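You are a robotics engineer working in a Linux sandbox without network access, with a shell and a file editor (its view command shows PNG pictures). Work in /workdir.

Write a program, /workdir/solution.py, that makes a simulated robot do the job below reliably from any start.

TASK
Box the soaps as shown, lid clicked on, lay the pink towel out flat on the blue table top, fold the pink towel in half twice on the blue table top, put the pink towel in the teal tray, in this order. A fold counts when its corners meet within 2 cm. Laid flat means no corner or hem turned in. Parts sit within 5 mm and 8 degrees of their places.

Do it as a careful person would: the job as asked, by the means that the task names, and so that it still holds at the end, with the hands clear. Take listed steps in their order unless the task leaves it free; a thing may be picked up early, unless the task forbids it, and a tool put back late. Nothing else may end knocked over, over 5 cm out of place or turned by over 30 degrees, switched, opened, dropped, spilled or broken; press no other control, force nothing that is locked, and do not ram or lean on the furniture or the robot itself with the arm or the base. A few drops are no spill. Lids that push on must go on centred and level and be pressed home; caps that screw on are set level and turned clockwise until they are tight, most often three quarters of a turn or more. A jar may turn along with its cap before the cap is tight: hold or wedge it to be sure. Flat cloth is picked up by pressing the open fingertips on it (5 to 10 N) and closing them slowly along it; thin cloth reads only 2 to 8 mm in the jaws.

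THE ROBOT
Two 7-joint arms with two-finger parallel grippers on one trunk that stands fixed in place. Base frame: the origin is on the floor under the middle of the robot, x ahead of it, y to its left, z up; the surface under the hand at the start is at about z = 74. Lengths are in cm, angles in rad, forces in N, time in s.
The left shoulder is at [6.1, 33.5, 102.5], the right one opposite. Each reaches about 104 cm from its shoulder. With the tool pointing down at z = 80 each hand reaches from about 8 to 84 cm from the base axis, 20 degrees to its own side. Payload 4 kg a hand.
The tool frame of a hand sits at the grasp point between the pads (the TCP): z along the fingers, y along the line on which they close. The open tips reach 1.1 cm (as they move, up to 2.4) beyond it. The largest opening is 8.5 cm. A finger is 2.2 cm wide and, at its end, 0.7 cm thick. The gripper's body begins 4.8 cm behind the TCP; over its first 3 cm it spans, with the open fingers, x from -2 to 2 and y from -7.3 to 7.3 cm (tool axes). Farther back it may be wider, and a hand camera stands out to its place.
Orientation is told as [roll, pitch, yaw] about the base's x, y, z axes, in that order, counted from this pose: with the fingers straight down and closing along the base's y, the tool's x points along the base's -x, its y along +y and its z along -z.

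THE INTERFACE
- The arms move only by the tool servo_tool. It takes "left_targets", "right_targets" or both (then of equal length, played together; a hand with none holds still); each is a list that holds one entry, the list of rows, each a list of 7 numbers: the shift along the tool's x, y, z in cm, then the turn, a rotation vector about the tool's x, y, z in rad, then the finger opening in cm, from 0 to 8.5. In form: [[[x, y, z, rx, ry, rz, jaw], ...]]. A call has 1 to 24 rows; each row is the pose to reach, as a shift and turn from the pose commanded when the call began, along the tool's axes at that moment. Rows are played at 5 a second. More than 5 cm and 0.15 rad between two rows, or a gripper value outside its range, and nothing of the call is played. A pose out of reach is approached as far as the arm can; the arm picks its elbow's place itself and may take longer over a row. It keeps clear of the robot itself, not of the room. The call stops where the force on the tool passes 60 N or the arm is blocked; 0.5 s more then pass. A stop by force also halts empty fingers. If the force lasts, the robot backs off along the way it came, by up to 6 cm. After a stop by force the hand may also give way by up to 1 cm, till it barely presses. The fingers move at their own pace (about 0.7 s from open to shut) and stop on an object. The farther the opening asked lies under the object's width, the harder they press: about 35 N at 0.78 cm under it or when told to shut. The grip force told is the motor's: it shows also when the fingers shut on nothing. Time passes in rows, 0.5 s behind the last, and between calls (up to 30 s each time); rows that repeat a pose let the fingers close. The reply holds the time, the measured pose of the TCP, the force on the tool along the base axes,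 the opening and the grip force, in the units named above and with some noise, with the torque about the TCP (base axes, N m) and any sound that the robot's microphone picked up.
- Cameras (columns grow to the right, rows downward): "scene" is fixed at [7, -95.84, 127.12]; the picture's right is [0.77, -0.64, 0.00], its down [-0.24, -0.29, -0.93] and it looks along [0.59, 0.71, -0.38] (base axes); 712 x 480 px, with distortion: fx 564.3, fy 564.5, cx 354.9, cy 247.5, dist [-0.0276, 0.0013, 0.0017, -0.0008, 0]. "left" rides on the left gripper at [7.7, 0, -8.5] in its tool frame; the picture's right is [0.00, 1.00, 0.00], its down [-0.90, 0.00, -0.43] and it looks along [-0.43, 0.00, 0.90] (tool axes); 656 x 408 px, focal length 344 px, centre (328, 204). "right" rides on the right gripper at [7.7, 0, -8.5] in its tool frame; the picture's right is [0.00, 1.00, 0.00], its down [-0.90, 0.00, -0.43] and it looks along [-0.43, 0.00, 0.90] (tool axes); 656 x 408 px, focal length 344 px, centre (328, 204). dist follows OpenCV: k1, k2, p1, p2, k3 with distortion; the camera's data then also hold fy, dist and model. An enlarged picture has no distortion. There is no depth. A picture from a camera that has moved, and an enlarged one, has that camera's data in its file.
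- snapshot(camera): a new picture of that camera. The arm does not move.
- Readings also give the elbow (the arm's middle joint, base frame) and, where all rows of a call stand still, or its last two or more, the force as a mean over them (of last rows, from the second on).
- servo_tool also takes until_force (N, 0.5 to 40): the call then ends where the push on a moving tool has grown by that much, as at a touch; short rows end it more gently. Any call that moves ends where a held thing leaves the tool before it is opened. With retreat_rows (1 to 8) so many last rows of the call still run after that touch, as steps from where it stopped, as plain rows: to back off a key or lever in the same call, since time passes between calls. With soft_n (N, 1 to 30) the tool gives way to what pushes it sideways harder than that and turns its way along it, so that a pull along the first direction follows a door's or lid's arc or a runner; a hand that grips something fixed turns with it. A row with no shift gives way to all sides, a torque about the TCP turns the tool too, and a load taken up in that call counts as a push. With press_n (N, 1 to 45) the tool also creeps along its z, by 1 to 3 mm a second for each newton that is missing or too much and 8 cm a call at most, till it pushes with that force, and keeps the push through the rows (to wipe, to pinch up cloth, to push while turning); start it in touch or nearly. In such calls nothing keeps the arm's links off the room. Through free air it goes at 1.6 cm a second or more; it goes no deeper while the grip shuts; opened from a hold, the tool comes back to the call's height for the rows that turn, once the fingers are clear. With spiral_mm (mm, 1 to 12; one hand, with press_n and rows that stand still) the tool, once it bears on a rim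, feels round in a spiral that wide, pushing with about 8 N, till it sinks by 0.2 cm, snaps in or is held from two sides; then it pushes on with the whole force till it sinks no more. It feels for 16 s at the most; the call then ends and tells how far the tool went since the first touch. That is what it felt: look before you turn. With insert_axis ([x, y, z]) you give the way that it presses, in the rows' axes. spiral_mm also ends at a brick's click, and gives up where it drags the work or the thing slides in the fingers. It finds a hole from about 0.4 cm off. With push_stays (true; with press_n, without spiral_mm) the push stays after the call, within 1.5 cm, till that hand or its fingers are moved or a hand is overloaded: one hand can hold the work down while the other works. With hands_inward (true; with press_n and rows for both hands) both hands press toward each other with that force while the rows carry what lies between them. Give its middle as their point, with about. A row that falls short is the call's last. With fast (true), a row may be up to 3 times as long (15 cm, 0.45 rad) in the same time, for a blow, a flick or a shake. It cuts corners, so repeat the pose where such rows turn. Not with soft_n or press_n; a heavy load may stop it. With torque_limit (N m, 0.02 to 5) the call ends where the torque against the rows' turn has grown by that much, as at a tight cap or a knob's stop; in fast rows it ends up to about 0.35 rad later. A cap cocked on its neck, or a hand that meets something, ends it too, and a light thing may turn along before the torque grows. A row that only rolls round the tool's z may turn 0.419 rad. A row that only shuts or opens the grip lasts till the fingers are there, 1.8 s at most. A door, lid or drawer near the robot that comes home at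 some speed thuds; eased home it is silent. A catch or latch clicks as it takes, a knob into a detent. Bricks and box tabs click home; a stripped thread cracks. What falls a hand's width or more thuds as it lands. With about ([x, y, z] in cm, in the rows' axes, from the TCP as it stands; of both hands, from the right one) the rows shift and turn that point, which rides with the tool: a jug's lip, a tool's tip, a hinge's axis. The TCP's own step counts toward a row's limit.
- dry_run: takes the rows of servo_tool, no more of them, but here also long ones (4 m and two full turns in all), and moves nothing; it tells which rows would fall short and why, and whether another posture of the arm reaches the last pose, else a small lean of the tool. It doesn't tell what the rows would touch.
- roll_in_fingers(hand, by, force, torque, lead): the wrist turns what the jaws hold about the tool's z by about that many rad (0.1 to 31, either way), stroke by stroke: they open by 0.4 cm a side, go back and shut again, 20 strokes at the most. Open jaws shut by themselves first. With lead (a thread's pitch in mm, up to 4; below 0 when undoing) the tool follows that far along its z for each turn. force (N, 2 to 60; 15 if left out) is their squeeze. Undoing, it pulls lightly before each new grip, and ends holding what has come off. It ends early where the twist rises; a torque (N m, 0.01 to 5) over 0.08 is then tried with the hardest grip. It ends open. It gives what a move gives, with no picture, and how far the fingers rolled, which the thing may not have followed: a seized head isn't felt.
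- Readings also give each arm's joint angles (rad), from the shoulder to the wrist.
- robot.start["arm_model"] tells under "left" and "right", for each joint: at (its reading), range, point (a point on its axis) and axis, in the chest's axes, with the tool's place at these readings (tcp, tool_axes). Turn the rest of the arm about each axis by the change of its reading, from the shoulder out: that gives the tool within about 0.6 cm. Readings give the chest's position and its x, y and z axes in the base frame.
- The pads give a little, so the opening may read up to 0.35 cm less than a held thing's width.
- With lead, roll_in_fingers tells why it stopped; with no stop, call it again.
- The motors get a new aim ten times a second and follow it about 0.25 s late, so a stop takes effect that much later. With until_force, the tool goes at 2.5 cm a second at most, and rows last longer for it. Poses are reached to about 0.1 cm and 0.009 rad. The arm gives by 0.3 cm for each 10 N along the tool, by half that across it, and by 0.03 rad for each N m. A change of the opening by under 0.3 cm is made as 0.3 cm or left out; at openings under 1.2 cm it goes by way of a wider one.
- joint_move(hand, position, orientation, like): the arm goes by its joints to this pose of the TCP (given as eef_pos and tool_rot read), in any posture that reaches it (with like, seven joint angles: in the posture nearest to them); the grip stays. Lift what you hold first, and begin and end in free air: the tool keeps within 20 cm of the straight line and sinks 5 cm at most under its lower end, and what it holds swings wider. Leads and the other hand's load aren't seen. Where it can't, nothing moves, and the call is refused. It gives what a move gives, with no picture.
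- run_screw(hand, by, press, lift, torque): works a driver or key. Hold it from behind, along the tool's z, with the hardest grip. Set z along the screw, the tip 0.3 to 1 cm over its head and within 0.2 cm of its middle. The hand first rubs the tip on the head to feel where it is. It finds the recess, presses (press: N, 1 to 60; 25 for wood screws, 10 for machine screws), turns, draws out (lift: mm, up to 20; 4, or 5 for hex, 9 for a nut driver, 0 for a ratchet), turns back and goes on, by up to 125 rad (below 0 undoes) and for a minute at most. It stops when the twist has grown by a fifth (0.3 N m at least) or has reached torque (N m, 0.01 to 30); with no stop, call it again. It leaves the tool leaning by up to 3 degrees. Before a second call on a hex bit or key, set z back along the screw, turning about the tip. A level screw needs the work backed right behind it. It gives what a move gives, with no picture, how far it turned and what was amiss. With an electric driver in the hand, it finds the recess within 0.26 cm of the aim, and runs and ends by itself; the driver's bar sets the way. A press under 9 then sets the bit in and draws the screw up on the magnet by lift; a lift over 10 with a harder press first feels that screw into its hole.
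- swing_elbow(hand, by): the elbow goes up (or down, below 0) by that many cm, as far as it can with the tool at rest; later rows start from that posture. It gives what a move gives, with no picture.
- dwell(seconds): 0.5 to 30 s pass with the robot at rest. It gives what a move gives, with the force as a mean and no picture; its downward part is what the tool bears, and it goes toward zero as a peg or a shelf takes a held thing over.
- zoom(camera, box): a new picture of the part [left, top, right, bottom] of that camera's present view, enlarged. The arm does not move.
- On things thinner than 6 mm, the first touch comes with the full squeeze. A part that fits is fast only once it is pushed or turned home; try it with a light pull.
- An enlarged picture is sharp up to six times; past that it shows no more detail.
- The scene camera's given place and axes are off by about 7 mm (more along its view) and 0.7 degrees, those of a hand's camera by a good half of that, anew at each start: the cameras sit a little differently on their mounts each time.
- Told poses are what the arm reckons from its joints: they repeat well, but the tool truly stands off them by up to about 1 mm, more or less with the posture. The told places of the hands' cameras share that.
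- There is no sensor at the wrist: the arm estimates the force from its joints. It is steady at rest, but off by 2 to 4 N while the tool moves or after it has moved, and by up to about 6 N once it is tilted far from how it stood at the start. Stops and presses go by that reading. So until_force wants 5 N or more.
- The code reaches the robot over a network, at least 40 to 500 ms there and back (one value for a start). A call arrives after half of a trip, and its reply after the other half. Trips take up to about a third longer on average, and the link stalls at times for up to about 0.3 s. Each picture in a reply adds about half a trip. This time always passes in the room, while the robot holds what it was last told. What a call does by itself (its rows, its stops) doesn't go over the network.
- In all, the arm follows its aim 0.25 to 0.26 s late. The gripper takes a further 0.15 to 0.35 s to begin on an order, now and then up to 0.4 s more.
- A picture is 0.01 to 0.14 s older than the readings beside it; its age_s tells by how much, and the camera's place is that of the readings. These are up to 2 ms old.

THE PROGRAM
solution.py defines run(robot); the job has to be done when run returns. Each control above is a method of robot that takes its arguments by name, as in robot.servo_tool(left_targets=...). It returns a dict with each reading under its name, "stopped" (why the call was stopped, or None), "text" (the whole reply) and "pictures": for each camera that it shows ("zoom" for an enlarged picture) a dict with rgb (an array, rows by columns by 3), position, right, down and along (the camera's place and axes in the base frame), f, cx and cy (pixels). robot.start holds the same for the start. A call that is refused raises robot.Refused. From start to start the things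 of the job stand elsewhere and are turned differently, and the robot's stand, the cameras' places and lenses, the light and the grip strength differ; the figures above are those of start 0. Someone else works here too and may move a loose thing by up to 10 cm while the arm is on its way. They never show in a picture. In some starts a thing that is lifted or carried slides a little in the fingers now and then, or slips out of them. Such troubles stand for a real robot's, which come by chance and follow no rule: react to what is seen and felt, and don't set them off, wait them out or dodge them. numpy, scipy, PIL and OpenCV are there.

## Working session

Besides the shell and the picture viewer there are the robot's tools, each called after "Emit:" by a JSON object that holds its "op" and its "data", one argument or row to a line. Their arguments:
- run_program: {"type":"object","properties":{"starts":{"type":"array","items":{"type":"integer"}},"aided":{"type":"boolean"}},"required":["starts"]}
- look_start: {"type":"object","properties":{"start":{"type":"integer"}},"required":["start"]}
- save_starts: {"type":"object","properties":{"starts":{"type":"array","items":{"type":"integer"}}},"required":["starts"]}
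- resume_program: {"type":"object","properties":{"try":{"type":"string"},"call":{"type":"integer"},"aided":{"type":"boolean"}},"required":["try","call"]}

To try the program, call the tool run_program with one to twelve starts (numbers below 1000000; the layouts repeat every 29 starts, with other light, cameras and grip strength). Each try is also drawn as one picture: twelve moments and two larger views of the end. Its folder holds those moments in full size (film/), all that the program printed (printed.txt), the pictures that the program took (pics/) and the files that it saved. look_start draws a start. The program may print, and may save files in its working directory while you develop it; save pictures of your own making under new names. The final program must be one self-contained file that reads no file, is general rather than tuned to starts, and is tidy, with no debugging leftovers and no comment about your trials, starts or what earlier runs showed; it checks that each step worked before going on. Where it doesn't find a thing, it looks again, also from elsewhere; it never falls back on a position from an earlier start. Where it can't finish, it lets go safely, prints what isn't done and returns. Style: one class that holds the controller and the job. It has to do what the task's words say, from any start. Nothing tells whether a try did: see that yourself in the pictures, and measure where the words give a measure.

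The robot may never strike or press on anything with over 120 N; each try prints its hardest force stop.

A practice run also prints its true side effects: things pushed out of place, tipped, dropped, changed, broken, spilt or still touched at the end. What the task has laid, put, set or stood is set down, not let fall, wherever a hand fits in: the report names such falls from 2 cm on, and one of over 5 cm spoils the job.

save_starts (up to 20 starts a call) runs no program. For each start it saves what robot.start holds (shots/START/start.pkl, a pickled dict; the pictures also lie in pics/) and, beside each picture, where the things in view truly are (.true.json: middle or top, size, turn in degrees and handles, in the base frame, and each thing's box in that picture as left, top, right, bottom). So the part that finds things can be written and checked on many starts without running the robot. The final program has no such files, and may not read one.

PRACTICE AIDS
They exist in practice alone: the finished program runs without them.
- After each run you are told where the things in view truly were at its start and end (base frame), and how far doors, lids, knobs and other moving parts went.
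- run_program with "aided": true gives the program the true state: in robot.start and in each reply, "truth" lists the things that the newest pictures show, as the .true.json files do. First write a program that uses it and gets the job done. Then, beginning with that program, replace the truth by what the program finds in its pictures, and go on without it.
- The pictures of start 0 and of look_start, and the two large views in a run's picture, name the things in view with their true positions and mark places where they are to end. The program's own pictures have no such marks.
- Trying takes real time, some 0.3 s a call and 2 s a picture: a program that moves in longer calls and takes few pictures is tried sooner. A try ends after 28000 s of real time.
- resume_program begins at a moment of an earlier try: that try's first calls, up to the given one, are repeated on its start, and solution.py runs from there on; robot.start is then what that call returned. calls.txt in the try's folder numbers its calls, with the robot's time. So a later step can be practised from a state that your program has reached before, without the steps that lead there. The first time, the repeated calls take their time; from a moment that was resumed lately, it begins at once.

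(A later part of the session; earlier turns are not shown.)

View /workdir/tmp/m.png

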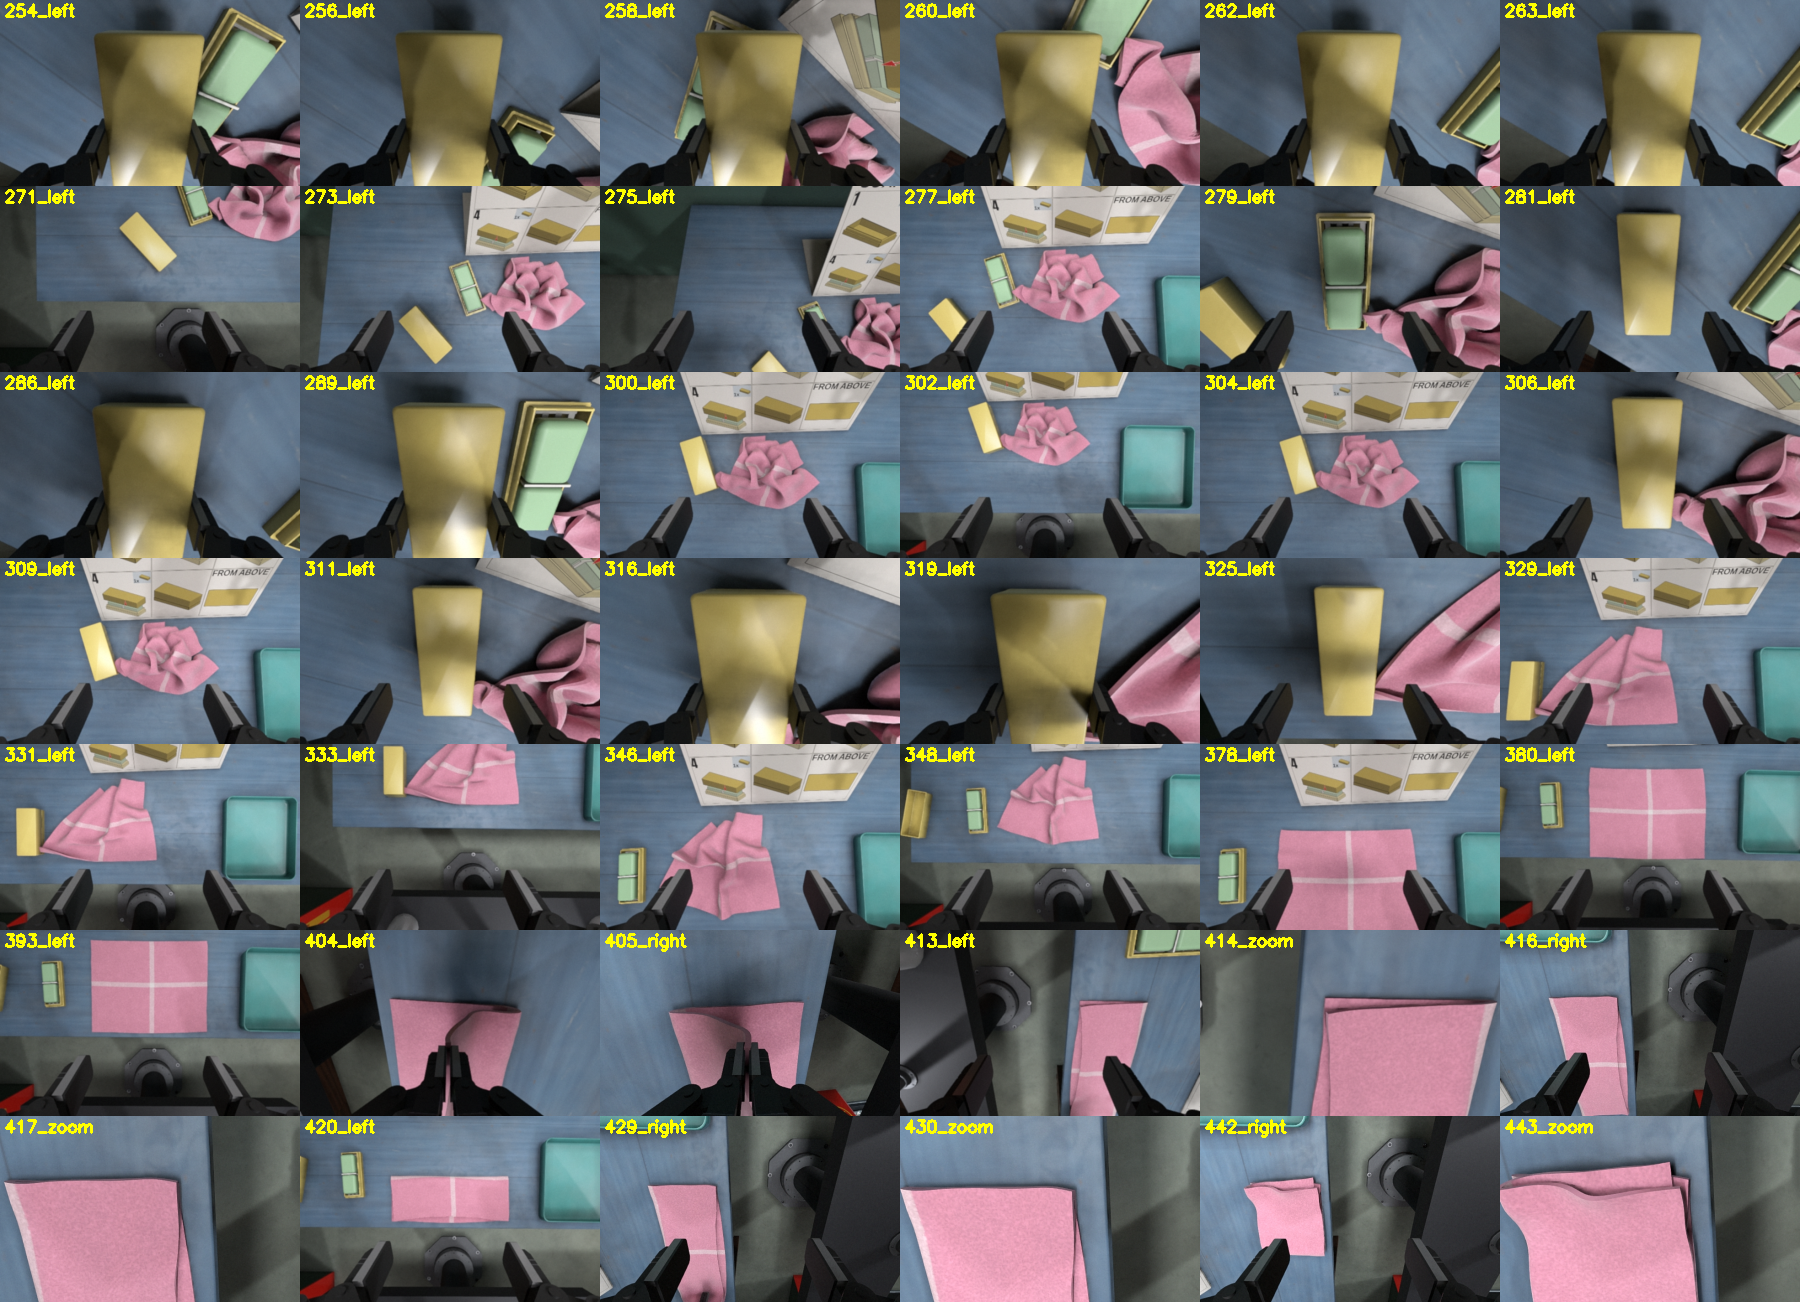

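```bash
cd /workdir; wc -l src/*.py; cat src/a_head.py src/k_job.py
```

```text
   28 src/a_head.py
   54 src/b1_geom.py
  120 src/b2_shapes.py
  206 src/c_motion.py
  215 src/d_vision.py
   92 src/e_survey.py
  396 src/f_soap.py
  141 src/g_towel_eye.py
  249 src/h_towel.py
  133 src/i_fold.py
  116 src/j_tray.py
   47 src/k_job.py
 1797 total
"""Box the soaps, then spread the towel, fold it twice and put it in the tray.

Lengths are in cm, angles in rad, places in the robot's base frame. A hand's pose is
[x, y, z, yaw, lean x, lean y, jaw]: yaw is pi with the camera on the far side, and the
lean is the way the fingers point off the vertical. A thing's place is [x, y, yaw].
"""
import itertools
import math
from types import SimpleNamespace as Record

import cv2
import numpy as np
from scipy import ndimage
from scipy.optimize import least_squares
from scipy.spatial import KDTree
from scipy.spatial.distance import pdist
from scipy.spatial.transform import Rotation

PI = math.pi
HANDS = ("left", "right")
SIDE = {"left": 1.0, "right": -1.0}
POINTING_DOWN = np.diag([-1.0, 1.0, -1.0])
UPRIGHT = (0.0, 0.0)

TABLE = 74.0
WRIST = 31.0        # from the TCP back to the middle of the wrist
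REACH = 71.5        # from the shoulder to the wrist, short of a straight elbow
OPEN = 8.5

    # ------------------------------------------------------------------ the job

    def work(self):
        try:
            self.survey()
            self.stand_by("right")
            self.box_soaps()
            self.finish_towel()
        except Exception as trouble:
            print("Stopped:", trouble)
        try:
            self.clear_hands()
        except self.robot.Refused as trouble:
            print("The hands are not clear:", trouble)
        if self.steps_done < len(STEPS):
            print("Not done:", "; ".join(STEPS[self.steps_done:]))

    def finish_towel(self):
        """Does the towel's steps in their order, and begins again with the first where one has not come out."""
        for self.attempt in range(ATTEMPTS):
            self.steps_done = 1
            flat = self.spread_towel()
            self.steps_done = 2
            folded = self.fold_twice(flat)
            if folded is None:
                self.unfold()
                continue
            self.steps_done = 3
            if self.put_in_tray(folded):
                self.steps_done = 4
                return
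        raise RuntimeError("the towel's corners do not stay together")

    def clear_hands(self):
        """Sets down what is still held and draws both hands back."""
        if self.held is not None:
            self.put_aside()
        for hand in HANDS:
            if self.jaw[hand] == 0 and self.hold_cloth([hand]):
                self.trail(hand)
        for hand in HANDS:
            self.stand_by(hand)


def run(robot):
    SoapAndTowelJob(robot).work()
```

```bash
cd /workdir; cat src/e_survey.py src/f_soap.py
```

```text
    # ------------------------------------------------------------------ survey

    def survey(self):
        """Finds everything on the table, if need be in a second round of views from farther out."""
        stations = [((37, 24, 104), PI, 0.42), ((50, 29, 102), 1.5 * PI, 0), ((50, 21, 102), 0.5 * PI, 0),
                    ((60, 24, 107), PI, 0.55)]
        for aside in (0, 10):
            views = {hand: [] for hand in HANDS}
            self.leaflet = None
            for hand in HANDS:
                self.settle_posture(hand, [44, 26 * SIDE[hand], 104])
            for (x, y, z), yaw, lean in stations:
                self.move({hand: [dict(at=[x, (y + aside) * side, z], yaw=yaw * side, lean=(lean, 0), jaw=OPEN)]
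                           for hand, side in SIDE.items()})
                for hand in HANDS:
                    views[hand].append(self.look(hand))
            self.study(views["left"], views["right"])
            if self.leaflet is not None and self.dish and self.tray:
                return
        raise RuntimeError("the leaflet, the soap dish or the tray is not to be seen")

    def study(self, left, right):
        """Finds the things in these views, and from their outlines how the cameras truly sit on the hands."""
        far = [left[-1], right[-1]]
        self.find_table(left + right)
        self.find_leaflet(far)
        if self.leaflet is None:
            return
        for view in left + right:
            self.hide(view, carry(self.leaflet, LEAFLET_HULL), 0.8)
        for least_match in (0.15, 0.4):
            self.find_parts(left, least_match)
            self.tray = next(iter(self.spot(right, "tray", 1, least_match=least_match)), None)
            for views, things in ((left, self.loose + [self.dish]), (right, [self.tray])):
                if any(things):
                    self.fit(views, list(filter(None, things)), reaches=(14, 10, 6, 3, 2), calibrate=views[0].hand)
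        self.find_table(left + right)
        self.find_leaflet(far)
        self.map_cloth(left + right)

    def find_table(self, views):
        cells = self.cells((15, -85), (70, 85), TABLE)
        top = largest(ndimage.binary_opening(self.vote(views, HUES, cells) > 0.2, iterations=2))
        if not top.any():
            raise RuntimeError("the blue table top is not to be seen")
        x, y = np.where(top, cells[..., 0], np.nan), np.where(top, cells[..., 1], np.nan)
        rows, columns = top.any(axis=1), top.any(axis=0)
        self.table = Record(near=np.percentile(np.nanmin(x[:, columns], axis=0), 30),
                            left=np.percentile(np.nanmax(y[rows], axis=1), 70),
                            right=np.percentile(np.nanmin(y[rows], axis=1), 30))

    def find_leaflet(self, views):
        """Its foot is the long straight front of the largest white patch."""
        views = [Record(**dict(vars(view), hidden=view.bare)) for view in views]
        cells = self.cells((self.table.near + 20, self.table.right), (self.table.near + 66, self.table.left), TABLE)
        printed = ndimage.binary_opening(self.vote(views, ["white", "yellow", "green"], cells) > -0.1, iterations=2)
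        paper = largest(printed & (self.vote(views, [], cells) < 0))
        first, columns = paper.argmax(axis=0), np.arange(paper.shape[1])
        margin = ndimage.binary_dilation(self.vote(views, ["white"], cells) > -0.1, iterations=1)
        front = cells[first, columns, :2][paper.any(axis=0) & margin[first, columns]]
        if len(front) > 60:
            lines = [(yaw, abs((front - point) @ heading(yaw)) < 0.6)
                     for yaw in np.arange(-0.6, 0.6, 0.015) for point in front[::8]]
            yaw, on_line = max(lines, key=lambda line: line[1].sum())
            self.leaflet = lying(front[on_line][[0, -1]].mean(axis=0), yaw)

    def check_leaflet(self):
        """The leaflet may have been moved, and it is the one tall thing that the hands come near."""
        self.find_leaflet([self.overlook("left", (self.table.near + 38, max(self.leaflet[1, 3], 0) + 4), 107, 0.55)])

    def find_parts(self, views, least_match=0.4):
        """Notes the dish and the parts that do not sit in it."""
        self.dish = next(iter(self.spot(views, "dish", 1, least_match=least_match)), self.dish)
        parts = [part for name, count in (("grid", 1), ("soap", 2), ("lid", 1))
                 for part in self.spot(views, name, count, least_match=least_match)]
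        self.loose = [part for part in parts if self.dish is None or not any(
            part.kind == name and np.linalg.norm(carry(self.dish.frame, seat)[:2] - part.frame[:2, 3]) < 2
            for name, seat in self.seated)]

    def map_cloth(self, views):
        near = self.table.near
        cells = self.cells((near, self.table.right), (near + 55, self.table.left), TABLE + 1.5)[::4, ::4]
        self.cloth = cells[self.vote(views, ["pink"], cells) > 0.1, :2]

    def views_round(self):
        return [self.overlook("left", (self.table.near + x, y), height, lean)
                for x, y, height, lean in ((14, 28, 104, 0.42), (40, 22, 107, 0.55), (56, 36, 107, 0.55))]

    def look_round(self):
        """Looks for the parts anew, from above."""
        self.keeping_ends(self.find_parts, self.views_round())

    # ------------------------------------------------------------------ handling parts

    def grasp_yaw(self, part, point, jaw):
        """Of the two ways round to hold a part there, the one that is clear and easy for the wrist."""
        easy = self.easy_yaw("left", point)
        first = nearest(yaw_of(part.frame) + GRIPS.get(part.kind, GRIPS["lid"]).yaw, easy, PI)
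        yaws = [yaw for yaw in (first, first - PI, first + PI) if abs(yaw - easy) < 2.5]
        rooms = [self.hand_room(point, yaw, UPRIGHT, jaw, besides=[part], cloth=False) for yaw in yaws]
        return yaws[np.minimum(rooms, 1.0).argmax()]

    def grasp(self, part):
        """The pose in which to take the part, and how much room the hand has there."""
        grip = GRIPS.get(part.kind, GRIPS["lid"])
        middle = carry(part.frame, [0, 0, grip.tips])
        point = middle + [0, 0, tip_length(grip.tight + 0.8)]
        yaw = self.grasp_yaw(part, point, grip.wide)
        besides = [part, self.dish] if self.is_in_dish(part) else [part]
        for jaw in (grip.wide, grip.wide - 0.6, grip.wide - 1.2):
            room = self.hand_room(point, yaw, UPRIGHT, jaw, besides=besides)
            if room > 0.5:
                break
        return Record(point=point, yaw=yaw, jaw=jaw,
                      possible=room > 0.1 and self.reaches("left", [*point[:2], HOVER]))

    def is_in_dish(self, part):
        return (abs(carry(np.linalg.inv(self.dish.frame), part.frame[:3, 3])[:2]) < (8, 4)).all()

    def refit(self, view, thing):
        """Puts the thing where this view shows it, at or near its last place; tells whether it is there."""
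        before = thing.frame
        slacks = [ON_TABLE] if thing.kind in ("dish", "tray", "box") else [ON_TABLE, ASKEW]
        for searching in (False, True):
            others = [other for other in self.loose if other is not thing and other.kind == thing.kind]
            starts = [before]
            if searching:
                starts = [found.frame for found in self.spot([view], thing.kind, 2, before[:3, 3])]
            for start in sorted(starts, key=lambda start: np.linalg.norm((start - before)[:2, 3])):
                if searching and any(np.linalg.norm((start - other.frame)[:2, 3]) < 2 for other in others):
                    continue
                thing.frame = start
                for slack in slacks:
                    self.fit([view], [thing], slack, (16, 8, 4, 2))
                    if thing.match > 0.62 and thing.visible > 0.35:
                        return True
        thing.frame = before
        return False

    def hover(self, part):
        """Looks at the part from close above till it is where the hand is; tells whether it was found."""
        if carry(np.linalg.inv(self.leaflet), part.frame[:3, 3])[0] > -14:
            self.check_leaflet()
        for _ in range(4):
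            grasp = self.grasp(part)
            point = [*grasp.point[:2], HOVER]
            self.get_ready("left", HOVER)
            if self.reaches("left", point) and self.hand_room(point, grasp.yaw, UPRIGHT, OPEN, cloth=False) > 0.3:
                self.travel("left", point, grasp.yaw, jaw=OPEN)
                self.view = self.look("left")
            else:
                self.view = self.overlook("left", point, 107, 0.55)
            if not self.refit(self.view, part):
                self.view = self.overlook("left", point)
                if not self.refit(self.view, part):
                    return False
            elif np.linalg.norm(part.frame[:2, 3] - point[:2]) < 1.5:
                return True
        return False

    def fetch_near(self, part):
        """Finds the part and, where the hand cannot get round it, first slides it to where it can."""
        for _ in range(4):
            if not self.hover(part):
                return False
            if self.grasp(part).possible:
                return True
            self.slide(part)
        return False

    def footprint(self, part, place):
        size = KINDS[part.kind].size
        x, y = np.meshgrid(np.linspace(-0.5, 0.5, 9) * size[0], np.linspace(-0.5, 0.5, 3) * size[1])
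        return carry(place, np.stack([x.ravel(), y.ravel(), np.full(x.size, 0.5)], axis=1))

    def free_at(self, part, place):
        """The room round a part that lay there, the table's edges counted."""
        points = self.footprint(part, place)
        return min(self.room(points, [part]).min(), points[:, 0].min() - self.table.near,
                   self.table.left - points[:, 1].max())

    def plan_slide(self, part):
        """The shift to the nearest free place within reach or, where no straight way leads to one, into the open."""
        start, goals = part.frame, []
        cramped = min(self.free_at(part, start), 1.0) - 0.3
        for angle in np.arange(0, 2 * PI, PI / 24):
            for distance in np.arange(1.5, 30, 1.5):
                place = shifted(start, heading(angle) * distance)
                free, part.frame = self.free_at(part, place), place
                if free < cramped:
                    break
                if free > 1.0 and self.reaches("left", place[:3, 3] + [1.2, 0, 10]) and self.grasp(part).possible:
                    goals.append((distance + 12 * max(0, 2.5 - free), *heading(angle) * distance, 0))
                    if free > 2.5:
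                        break
                elif free > 1.0 and distance > 4:
                    away = np.linalg.norm(place[:3, 3] - self.shoulder["left"])
                    goals.append((100 + away - min(free, 6), *heading(angle) * distance, 0))
        part.frame = start
        if not goals:
            raise RuntimeError(f"the {part.kind} cannot be got at")
        return np.array(min(goals)[1:])

    def slide(self, part):
        """Draws a part to where it can be taken, with the shut fingertips on its top."""
        shift = self.plan_slide(part)
        top = carry(part.frame, [2.0, 0, 0.5] if part.kind == "grid" else [0, 0, KINDS[part.kind].size[2]])
        lean = self.lean_to_reach("left", top + [0, 0, 7])
        # Leaning fingers touch with their near edge, and a part that is drawn by its front half tips over.
        top += [*0.9 * unit(lean), 0] - 0.5 * unit(shift)
        point = top - tip_length(0) * tool_axes(0, lean)[:, 2]
        easy = self.easy_yaw("left", point)
        yaw = max(easy + np.array([0, 0.5, -0.5, 1, -1, 1.57, -1.57, 2.1, -2.1]), key=lambda yaw: min(
            [2.0] + [self.hand_room(point + share * shift, yaw, lean, 0, besides=[part], cloth=False)
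                     for share in (0, 0.5, 1)]))
        above = point + [0, 0, 4]
        self.travel("left", above + [0, 0, 3], yaw, self.lean_to_reach("left", above + [0, 0, 3]), 0)
        self.go("left", dict(at=point + [0, 0, 1.5], lean=lean))
        lowest = point - [0, 0, 2.2 if part.kind == "dish" else 0.8]
        touched = not self.go("left", dict(at=lowest), pace=0.4, until_force=5)
        if touched:
            self.go("left", dict(by=shift), pace=0.8, press_n=self.bear_down(["left"], 6))
            part.frame = shifted(part.frame, shift)
        self.go("left", dict(by=[0, 0, 5]))

    def pick(self, part):
        """Takes the part up and tells whether it is held."""
        if not self.fetch_near(part):
            return False
        grasp = self.grasp(part)
        self.go("left", dict(at=[*grasp.point[:2], max(grasp.point[2] + 3.5, TABLE + 7)], yaw=grasp.yaw, lean=UPRIGHT,
                             jaw=grasp.jaw), rows=3, rest=2)
        self.go("left", dict(at=grasp.point), pace=0.5, until_force=9)
        if self.position("left")[2] > grasp.point[2] + 0.5:
            self.rise("left", HOVER)
            return False
        self.go("left", dict(jaw=GRIPS[part.kind].tight), rows=4, rest=3)
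        self.grip = np.linalg.inv(self.tool("left")) @ part.frame
        self.grip[1, 3] = 0
        self.grip[:3, :3] = Rotation.align_vectors(
            [[0, 1, 0], [0, 0, 1]], [np.round(self.grip[1, :3]), self.grip[2, :3]], [np.inf, 1])[0].as_matrix()
        self.held = part
        self.grip_seen = self.see_held(self.grip)[0]
        if not self.holds_part():
            return False
        if np.linalg.norm((self.grip_seen - self.grip)[:3, 3]) > 0.45:
            self.grip = self.grip_seen
        part.frame = self.tool("left") @ self.grip
        return self.lift_held()

    def carry_height(self, part):
        return TABLE + (1.2 if part.kind == "box" else CARRY + 0.4 * (part.kind == "lid"))

    def shift_held(self, place, yaw=None, **options):
        """Moves the held part to this frame, or that frame turned half round; tells whether it got there.

        With a yaw for the hand it is a long way, which leads round what stands there.
        """
        wanted = self.pose("left")[3] if yaw is None else yaw
        tools = [place @ nudge([0, 0, 0, 0, 0, half]) @ np.linalg.inv(self.grip) for half in (0, PI)]
        tool = min(tools, key=lambda tool: abs(nearest(yaw_and_lean(tool[:3, :3])[0] - wanted, 0)))
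        turned, lean = yaw_and_lean(tool[:3, :3])
        if yaw is None:
            arrived = self.go("left", dict(at=tool[:3, 3], yaw=turned, lean=lean), **options)
        else:
            arrived = self.travel("left", tool[:3, 3], turned, lean, besides=[self.dish], pace=2.5)
        self.held.frame = self.tool("left") @ self.grip
        return arrived

    def lift_held(self, height=None):
        """Holds the part level where it is, at this height or the one for carrying."""
        part = self.held
        level = lying(part.frame[:2, 3], yaw_of(part.frame), height or self.carry_height(part))
        return abs(level - part.frame).max() < 0.15 or self.shift_held(level, pace=1.5)

    def placing_yaw(self, place):
        return self.grasp_yaw(Record(kind=self.held.kind, frame=place), place[:3, 3] + [0, 0, 3], self.jaw["left"])

    def bring_over(self, place, yaw):
        """Carries the held part to this frame, low, but over the towel if that lies on the way."""
        passed = np.linspace(self.held.frame[:3, 3], place[:3, 3], 12)[2:-2, None, :2]
        reach = np.hypot(*KINDS[self.held.kind].size[:2]) / 2
        if len(self.cloth) and np.linalg.norm(passed - self.cloth, axis=2).min() < reach - 3.5:
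            high = TABLE + 7
            return self.lift_held(high) and self.shift_held(raised(place, high), yaw) and self.shift_held(place)
        return self.shift_held(place, yaw)

    def see_held(self, grip):
        """The held part's frame in the tool's, as a new view has it, and that view."""
        part, view = self.held, self.look("left")
        part.frame = self.tool("left") @ grip
        slack = [0.1, 0.7, 0.7, 0.15, 0.01, 0.01] if part.kind == "grid" else [0.7, 0.05, 0.7, 0.01, 0.15, 0.01]
        self.fit([view], [part], np.array(slack), (30, 15, 7, 3, 2))
        return np.linalg.inv(self.tool("left")) @ part.frame, view

    def holds_part(self):
        return self.held.match > 0.5 and abs(self.width("left") - GRIPS[self.held.kind].width) < 0.25

    def inspect_held(self):
        """Follows how the part has slid in the fingers. Gives a view without it, or None where it is gone."""
        part, (seen, view) = self.held, self.see_held(self.grip_seen)
        slip = np.linalg.inv(self.grip_seen) @ seen
        if not self.holds_part() or np.linalg.norm(slip[:3, 3]) > 2.5:
            return None
        if Rotation.from_matrix(slip[:3, :3]).magnitude() < 0.07:
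            slip[:3, :3] = np.eye(3)
        if np.linalg.norm(slip[:3, 3]) < 0.17:
            slip[:3, 3] = 0
        self.grip, self.grip_seen = self.grip @ slip, self.grip_seen @ slip
        for piece in KINDS[part.kind].pieces:
            self.hide(view, carry(part.frame, piece), 0.15)
        part.frame = self.tool("left") @ self.grip
        return view

    def let_go(self):
        """Opens the fingers where they are and draws them up."""
        part, self.held = self.held, None
        part.frame = self.tool("left") @ self.grip
        self.go("left", dict(jaw=GRIPS[part.kind].loose), rows=3, rest=2)
        x, y, z = self.position("left")
        self.go("left", dict(by=[0, 0, 2.5]), dict(at=[x, y, max(HOVER, z + 3)]), pace=1.5)

    def lower_held(self, place):
        """Lowers the held part to this frame till it touches; gives how far above it that was."""
        self.lift_held()
        self.shift_held(raised(place, self.held.frame[2, 3]), pace=2, rows=2, rest=1)
        self.shift_held(place, pace=0.4, until_force=7)
        return self.held.frame[2, 3] - place[2, 3]

    def put_aside(self):
        """Sets the held part down on the nearest free spot."""
        part = self.held
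        places = [lying(part.frame[:2, 3] + heading(angle) * distance, yaw_of(part.frame))
                  for distance in range(0, 30, 3) for angle in np.arange(0, 2 * PI, PI / 6)]
        free = (place for place in places
                if self.free_at(part, place) > 3 and self.reaches("left", place[:3, 3] + [0, 0, 10]))
        place = next(free, places[0])
        self.lower_held(raised(place, TABLE - 0.3))
        self.let_go()

    # ------------------------------------------------------------------ the soap box

    def box_soaps(self):
        for name, seat in [("grid", GRID_SEAT)] + [("soap", seat) for seat in SOAP_SEATS] + [("lid", LID_SEAT)]:
            self.install(name, seat)
            self.seated.append((name, seat))

    def install(self, name, seat):
        for attempt in range(6):
            parts = [part for part in self.loose if part.kind == name]
            if not parts or not self.fetch_dish(first=not self.seated or attempt > 0):
                self.look_round()
                continue
            part = min(parts, key=lambda part: np.linalg.norm((part.frame - self.dish.frame)[:2, 3]))
            if self.pick(part) and self.insert(seat):
                self.let_go()
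                if self.close_lid(part) if name == "lid" else self.sits(part, seat):
                    self.loose = [other for other in self.loose if other is not part]
                    return
            else:
                if self.held is not None:
                    self.put_aside() if self.inspect_held() else self.let_go()
                self.look_round()
        raise RuntimeError(f"the {name} does not sit in its place")

    def fetch_dish(self, first):
        """Sees to it that the dish is known closely and stands where the hand can work over it."""
        return not first and self.grasp(self.dish).possible or self.keeping_ends(self.fetch_near, self.dish)

    def keeping_ends(self, find, *arguments):
        """Runs a search for the dish so that its ends keep their names."""
        before = yaw_of(self.dish.frame)
        found = find(*arguments)
        self.dish.frame = lying(self.dish.frame[:2, 3], nearest(yaw_of(self.dish.frame), before, PI))
        return found

    def insert(self, seat):
        """Carries the held part to the dish and lowers it into its seat; tells whether it went in."""
        for _ in range(4):
            before = self.dish.frame
            self.bring_over(*self.lookout(before @ nudge([*seat, 0, 0, 0])))
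            view = self.inspect_held()
            if view is None or not self.keeping_ends(self.follow_dish, view) or not self.grasp(self.dish).possible:
                return False
            change = np.linalg.inv(before) @ self.dish.frame
            if np.linalg.norm(change[:2, 3]) > 1 or abs(yaw_of(change)) > 0.12:
                continue
            if np.linalg.norm(change[:2, 3]) < 0.3 and abs(yaw_of(change)) < 0.025:
                self.dish.frame = before @ lying(change[:2, 3] / 2, yaw_of(change) / 2, 0)
            if self.seat_held(self.dish.frame @ nudge([*seat, 0, 0, 0])):
                return True
            self.lift_held()
        return False

    def lookout(self, seat):
        """Where to hold the part near this seat so that it does not hide the dish, and the hand's yaw."""
        part, place = self.held, raised(seat, self.carry_height(self.held))
        yaw = self.placing_yaw(place)
        if part.kind == "grid":
            return shifted(place, 6 * heading(yaw)), yaw

        def worth(side):
            point = side[:3, 3] + [0, 0, 3.5]
            for_hand = self.hand_room(point, yaw, UPRIGHT, self.jaw["left"], cloth=False)
            room = min(self.free_at(part, side), for_hand + 2, 3)
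            return self.reaches("left", point), room, -np.linalg.norm((side - part.frame)[:2, 3])

        return max((place @ nudge([0, side, 0, 0, 0, 0]) for side in (9.5, -9.5)), key=worth), yaw

    def seat_held(self, place):
        """Lowers the held part into this seat, feeling round where it meets the rim; tells whether it is in."""
        if self.held.kind == "soap":
            # The fingertips stay over the rim, which is narrower than they stand.
            tips = carry(np.linalg.inv(self.grip), [0, 0, tip_length(self.width("left"))])[2]
            return self.lower_held(raised(place, max(place[2, 3] + 0.1, TABLE + 2.35 - tips))) < 0.45
        self.sounds = ""
        gap = self.lower_held(raised(place, place[2, 3] - 0.1))
        for feeling in ({}, dict(spiral_mm=5)):
            if 0.7 < gap < 2.5:
                self.go("left", {}, rows=5, press_n=8, **feeling)
                self.held.frame = self.tool("left") @ self.grip
                gap = (self.held.frame - place)[2, 3]
        if gap < 0.7 and self.held.kind == "lid":
            self.go("left", {}, rows=8, press_n=20)
        return gap < 0.7

    def follow_dish(self, view):
        """Finds the dish from the loaded hand, if need be by looking round low over the table."""
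        if self.refit(view, self.dish):
            return True
        start, views = self.held.frame, [view]
        for step in ([7, 7], [7, -7], [-7, -7], [-7, 7]):
            place = shifted(start, step)
            if self.reaches("left", place[:3, 3] + [0, 0, 4]) and self.free_at(self.held, place) > 0:
                self.shift_held(place, pace=2.5)
                views.append(self.inspect_held())
                if views[-1] is None:
                    return False
                for found in self.spot(views, "dish", 1, self.dish.frame[:3, 3]):
                    self.dish.frame = found.frame
                    return True
        return False

    def sits(self, part, seat):
        """Looks whether the part lies level in its seat."""
        self.go("left", dict(at=[*self.dish.frame[:2, 3], HOVER], jaw=OPEN, lean=UPRIGHT), rest=1)
        self.view = self.look("left")
        if not self.keeping_ends(self.refit, self.view, self.dish) and not self.keeping_ends(self.hover, self.dish):
            return False
        place = part.frame = self.dish.frame @ nudge([*seat, 0, 0, 0])
        if part.kind == "grid":
            ridge = np.array([[[0, y, 2.75] for y in np.linspace(-1.8, 1.8, 12)]])
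            return any(self.vote([self.view], ["white"], carry(place, ridge + [x, 0, 0])).mean() > 0.4
                       for x in (-0.2, 0, 0.2))
        self.fit([self.view], [part], ON_TABLE / 10, (8, 4, 2))
        off = np.linalg.inv(place) @ part.frame
        return part.match > 0.6 and (abs(off[:2, 3]) < 0.5).all() and abs(yaw_of(off)) < 0.12

    def close_lid(self, lid):
        """Presses the lid home with the fingertips till it has clicked."""
        for along, force in ((0, 28), (4.5, 28), (-4.5, 28), (0, 40)):
            if "snap" in self.sounds or "click" in self.sounds:
                self.dish = Record(kind="box", frame=self.dish.frame)
                return True
            top = carry(self.dish.frame, [along, 0, 4.0 + tip_length(0)])
            self.go("left", dict(at=top + [0, 0, 3], jaw=0), rows=4, rest=2)
            self.go("left", dict(at=top), pace=0.4, until_force=6)
            self.go("left", {}, rows=8, press_n=force)
            self.go("left", dict(by=[0, 0, 3]))
        return False

    def park_box(self):
        """Takes the shut box by its lid to the side of the towel's lane; tells whether there was need to."""
        box, edge = self.dish, self.lane + TOWEL[0] / 2
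        place = lying((self.table.near + 17, min(self.table.left - 6, edge + 13)), 0)
        for tries in range(4):
            if not self.hover(box):
                self.dish = box = next(iter(self.spot(self.views_round(), "box", 1)), box)
            elif self.footprint(box, box.frame)[:, 1].min() > min(edge + 8, place[1, 3] - 4.5):
                return tries > 0
            elif self.pick(box):
                self.bring_over(raised(place, self.carry_height(box)), self.placing_yaw(place))
                if self.inspect_held():
                    self.lower_held(raised(place, TABLE - 0.3))
            if self.held is not None:
                self.let_go()
        raise RuntimeError("the box is in the towel's way")
```

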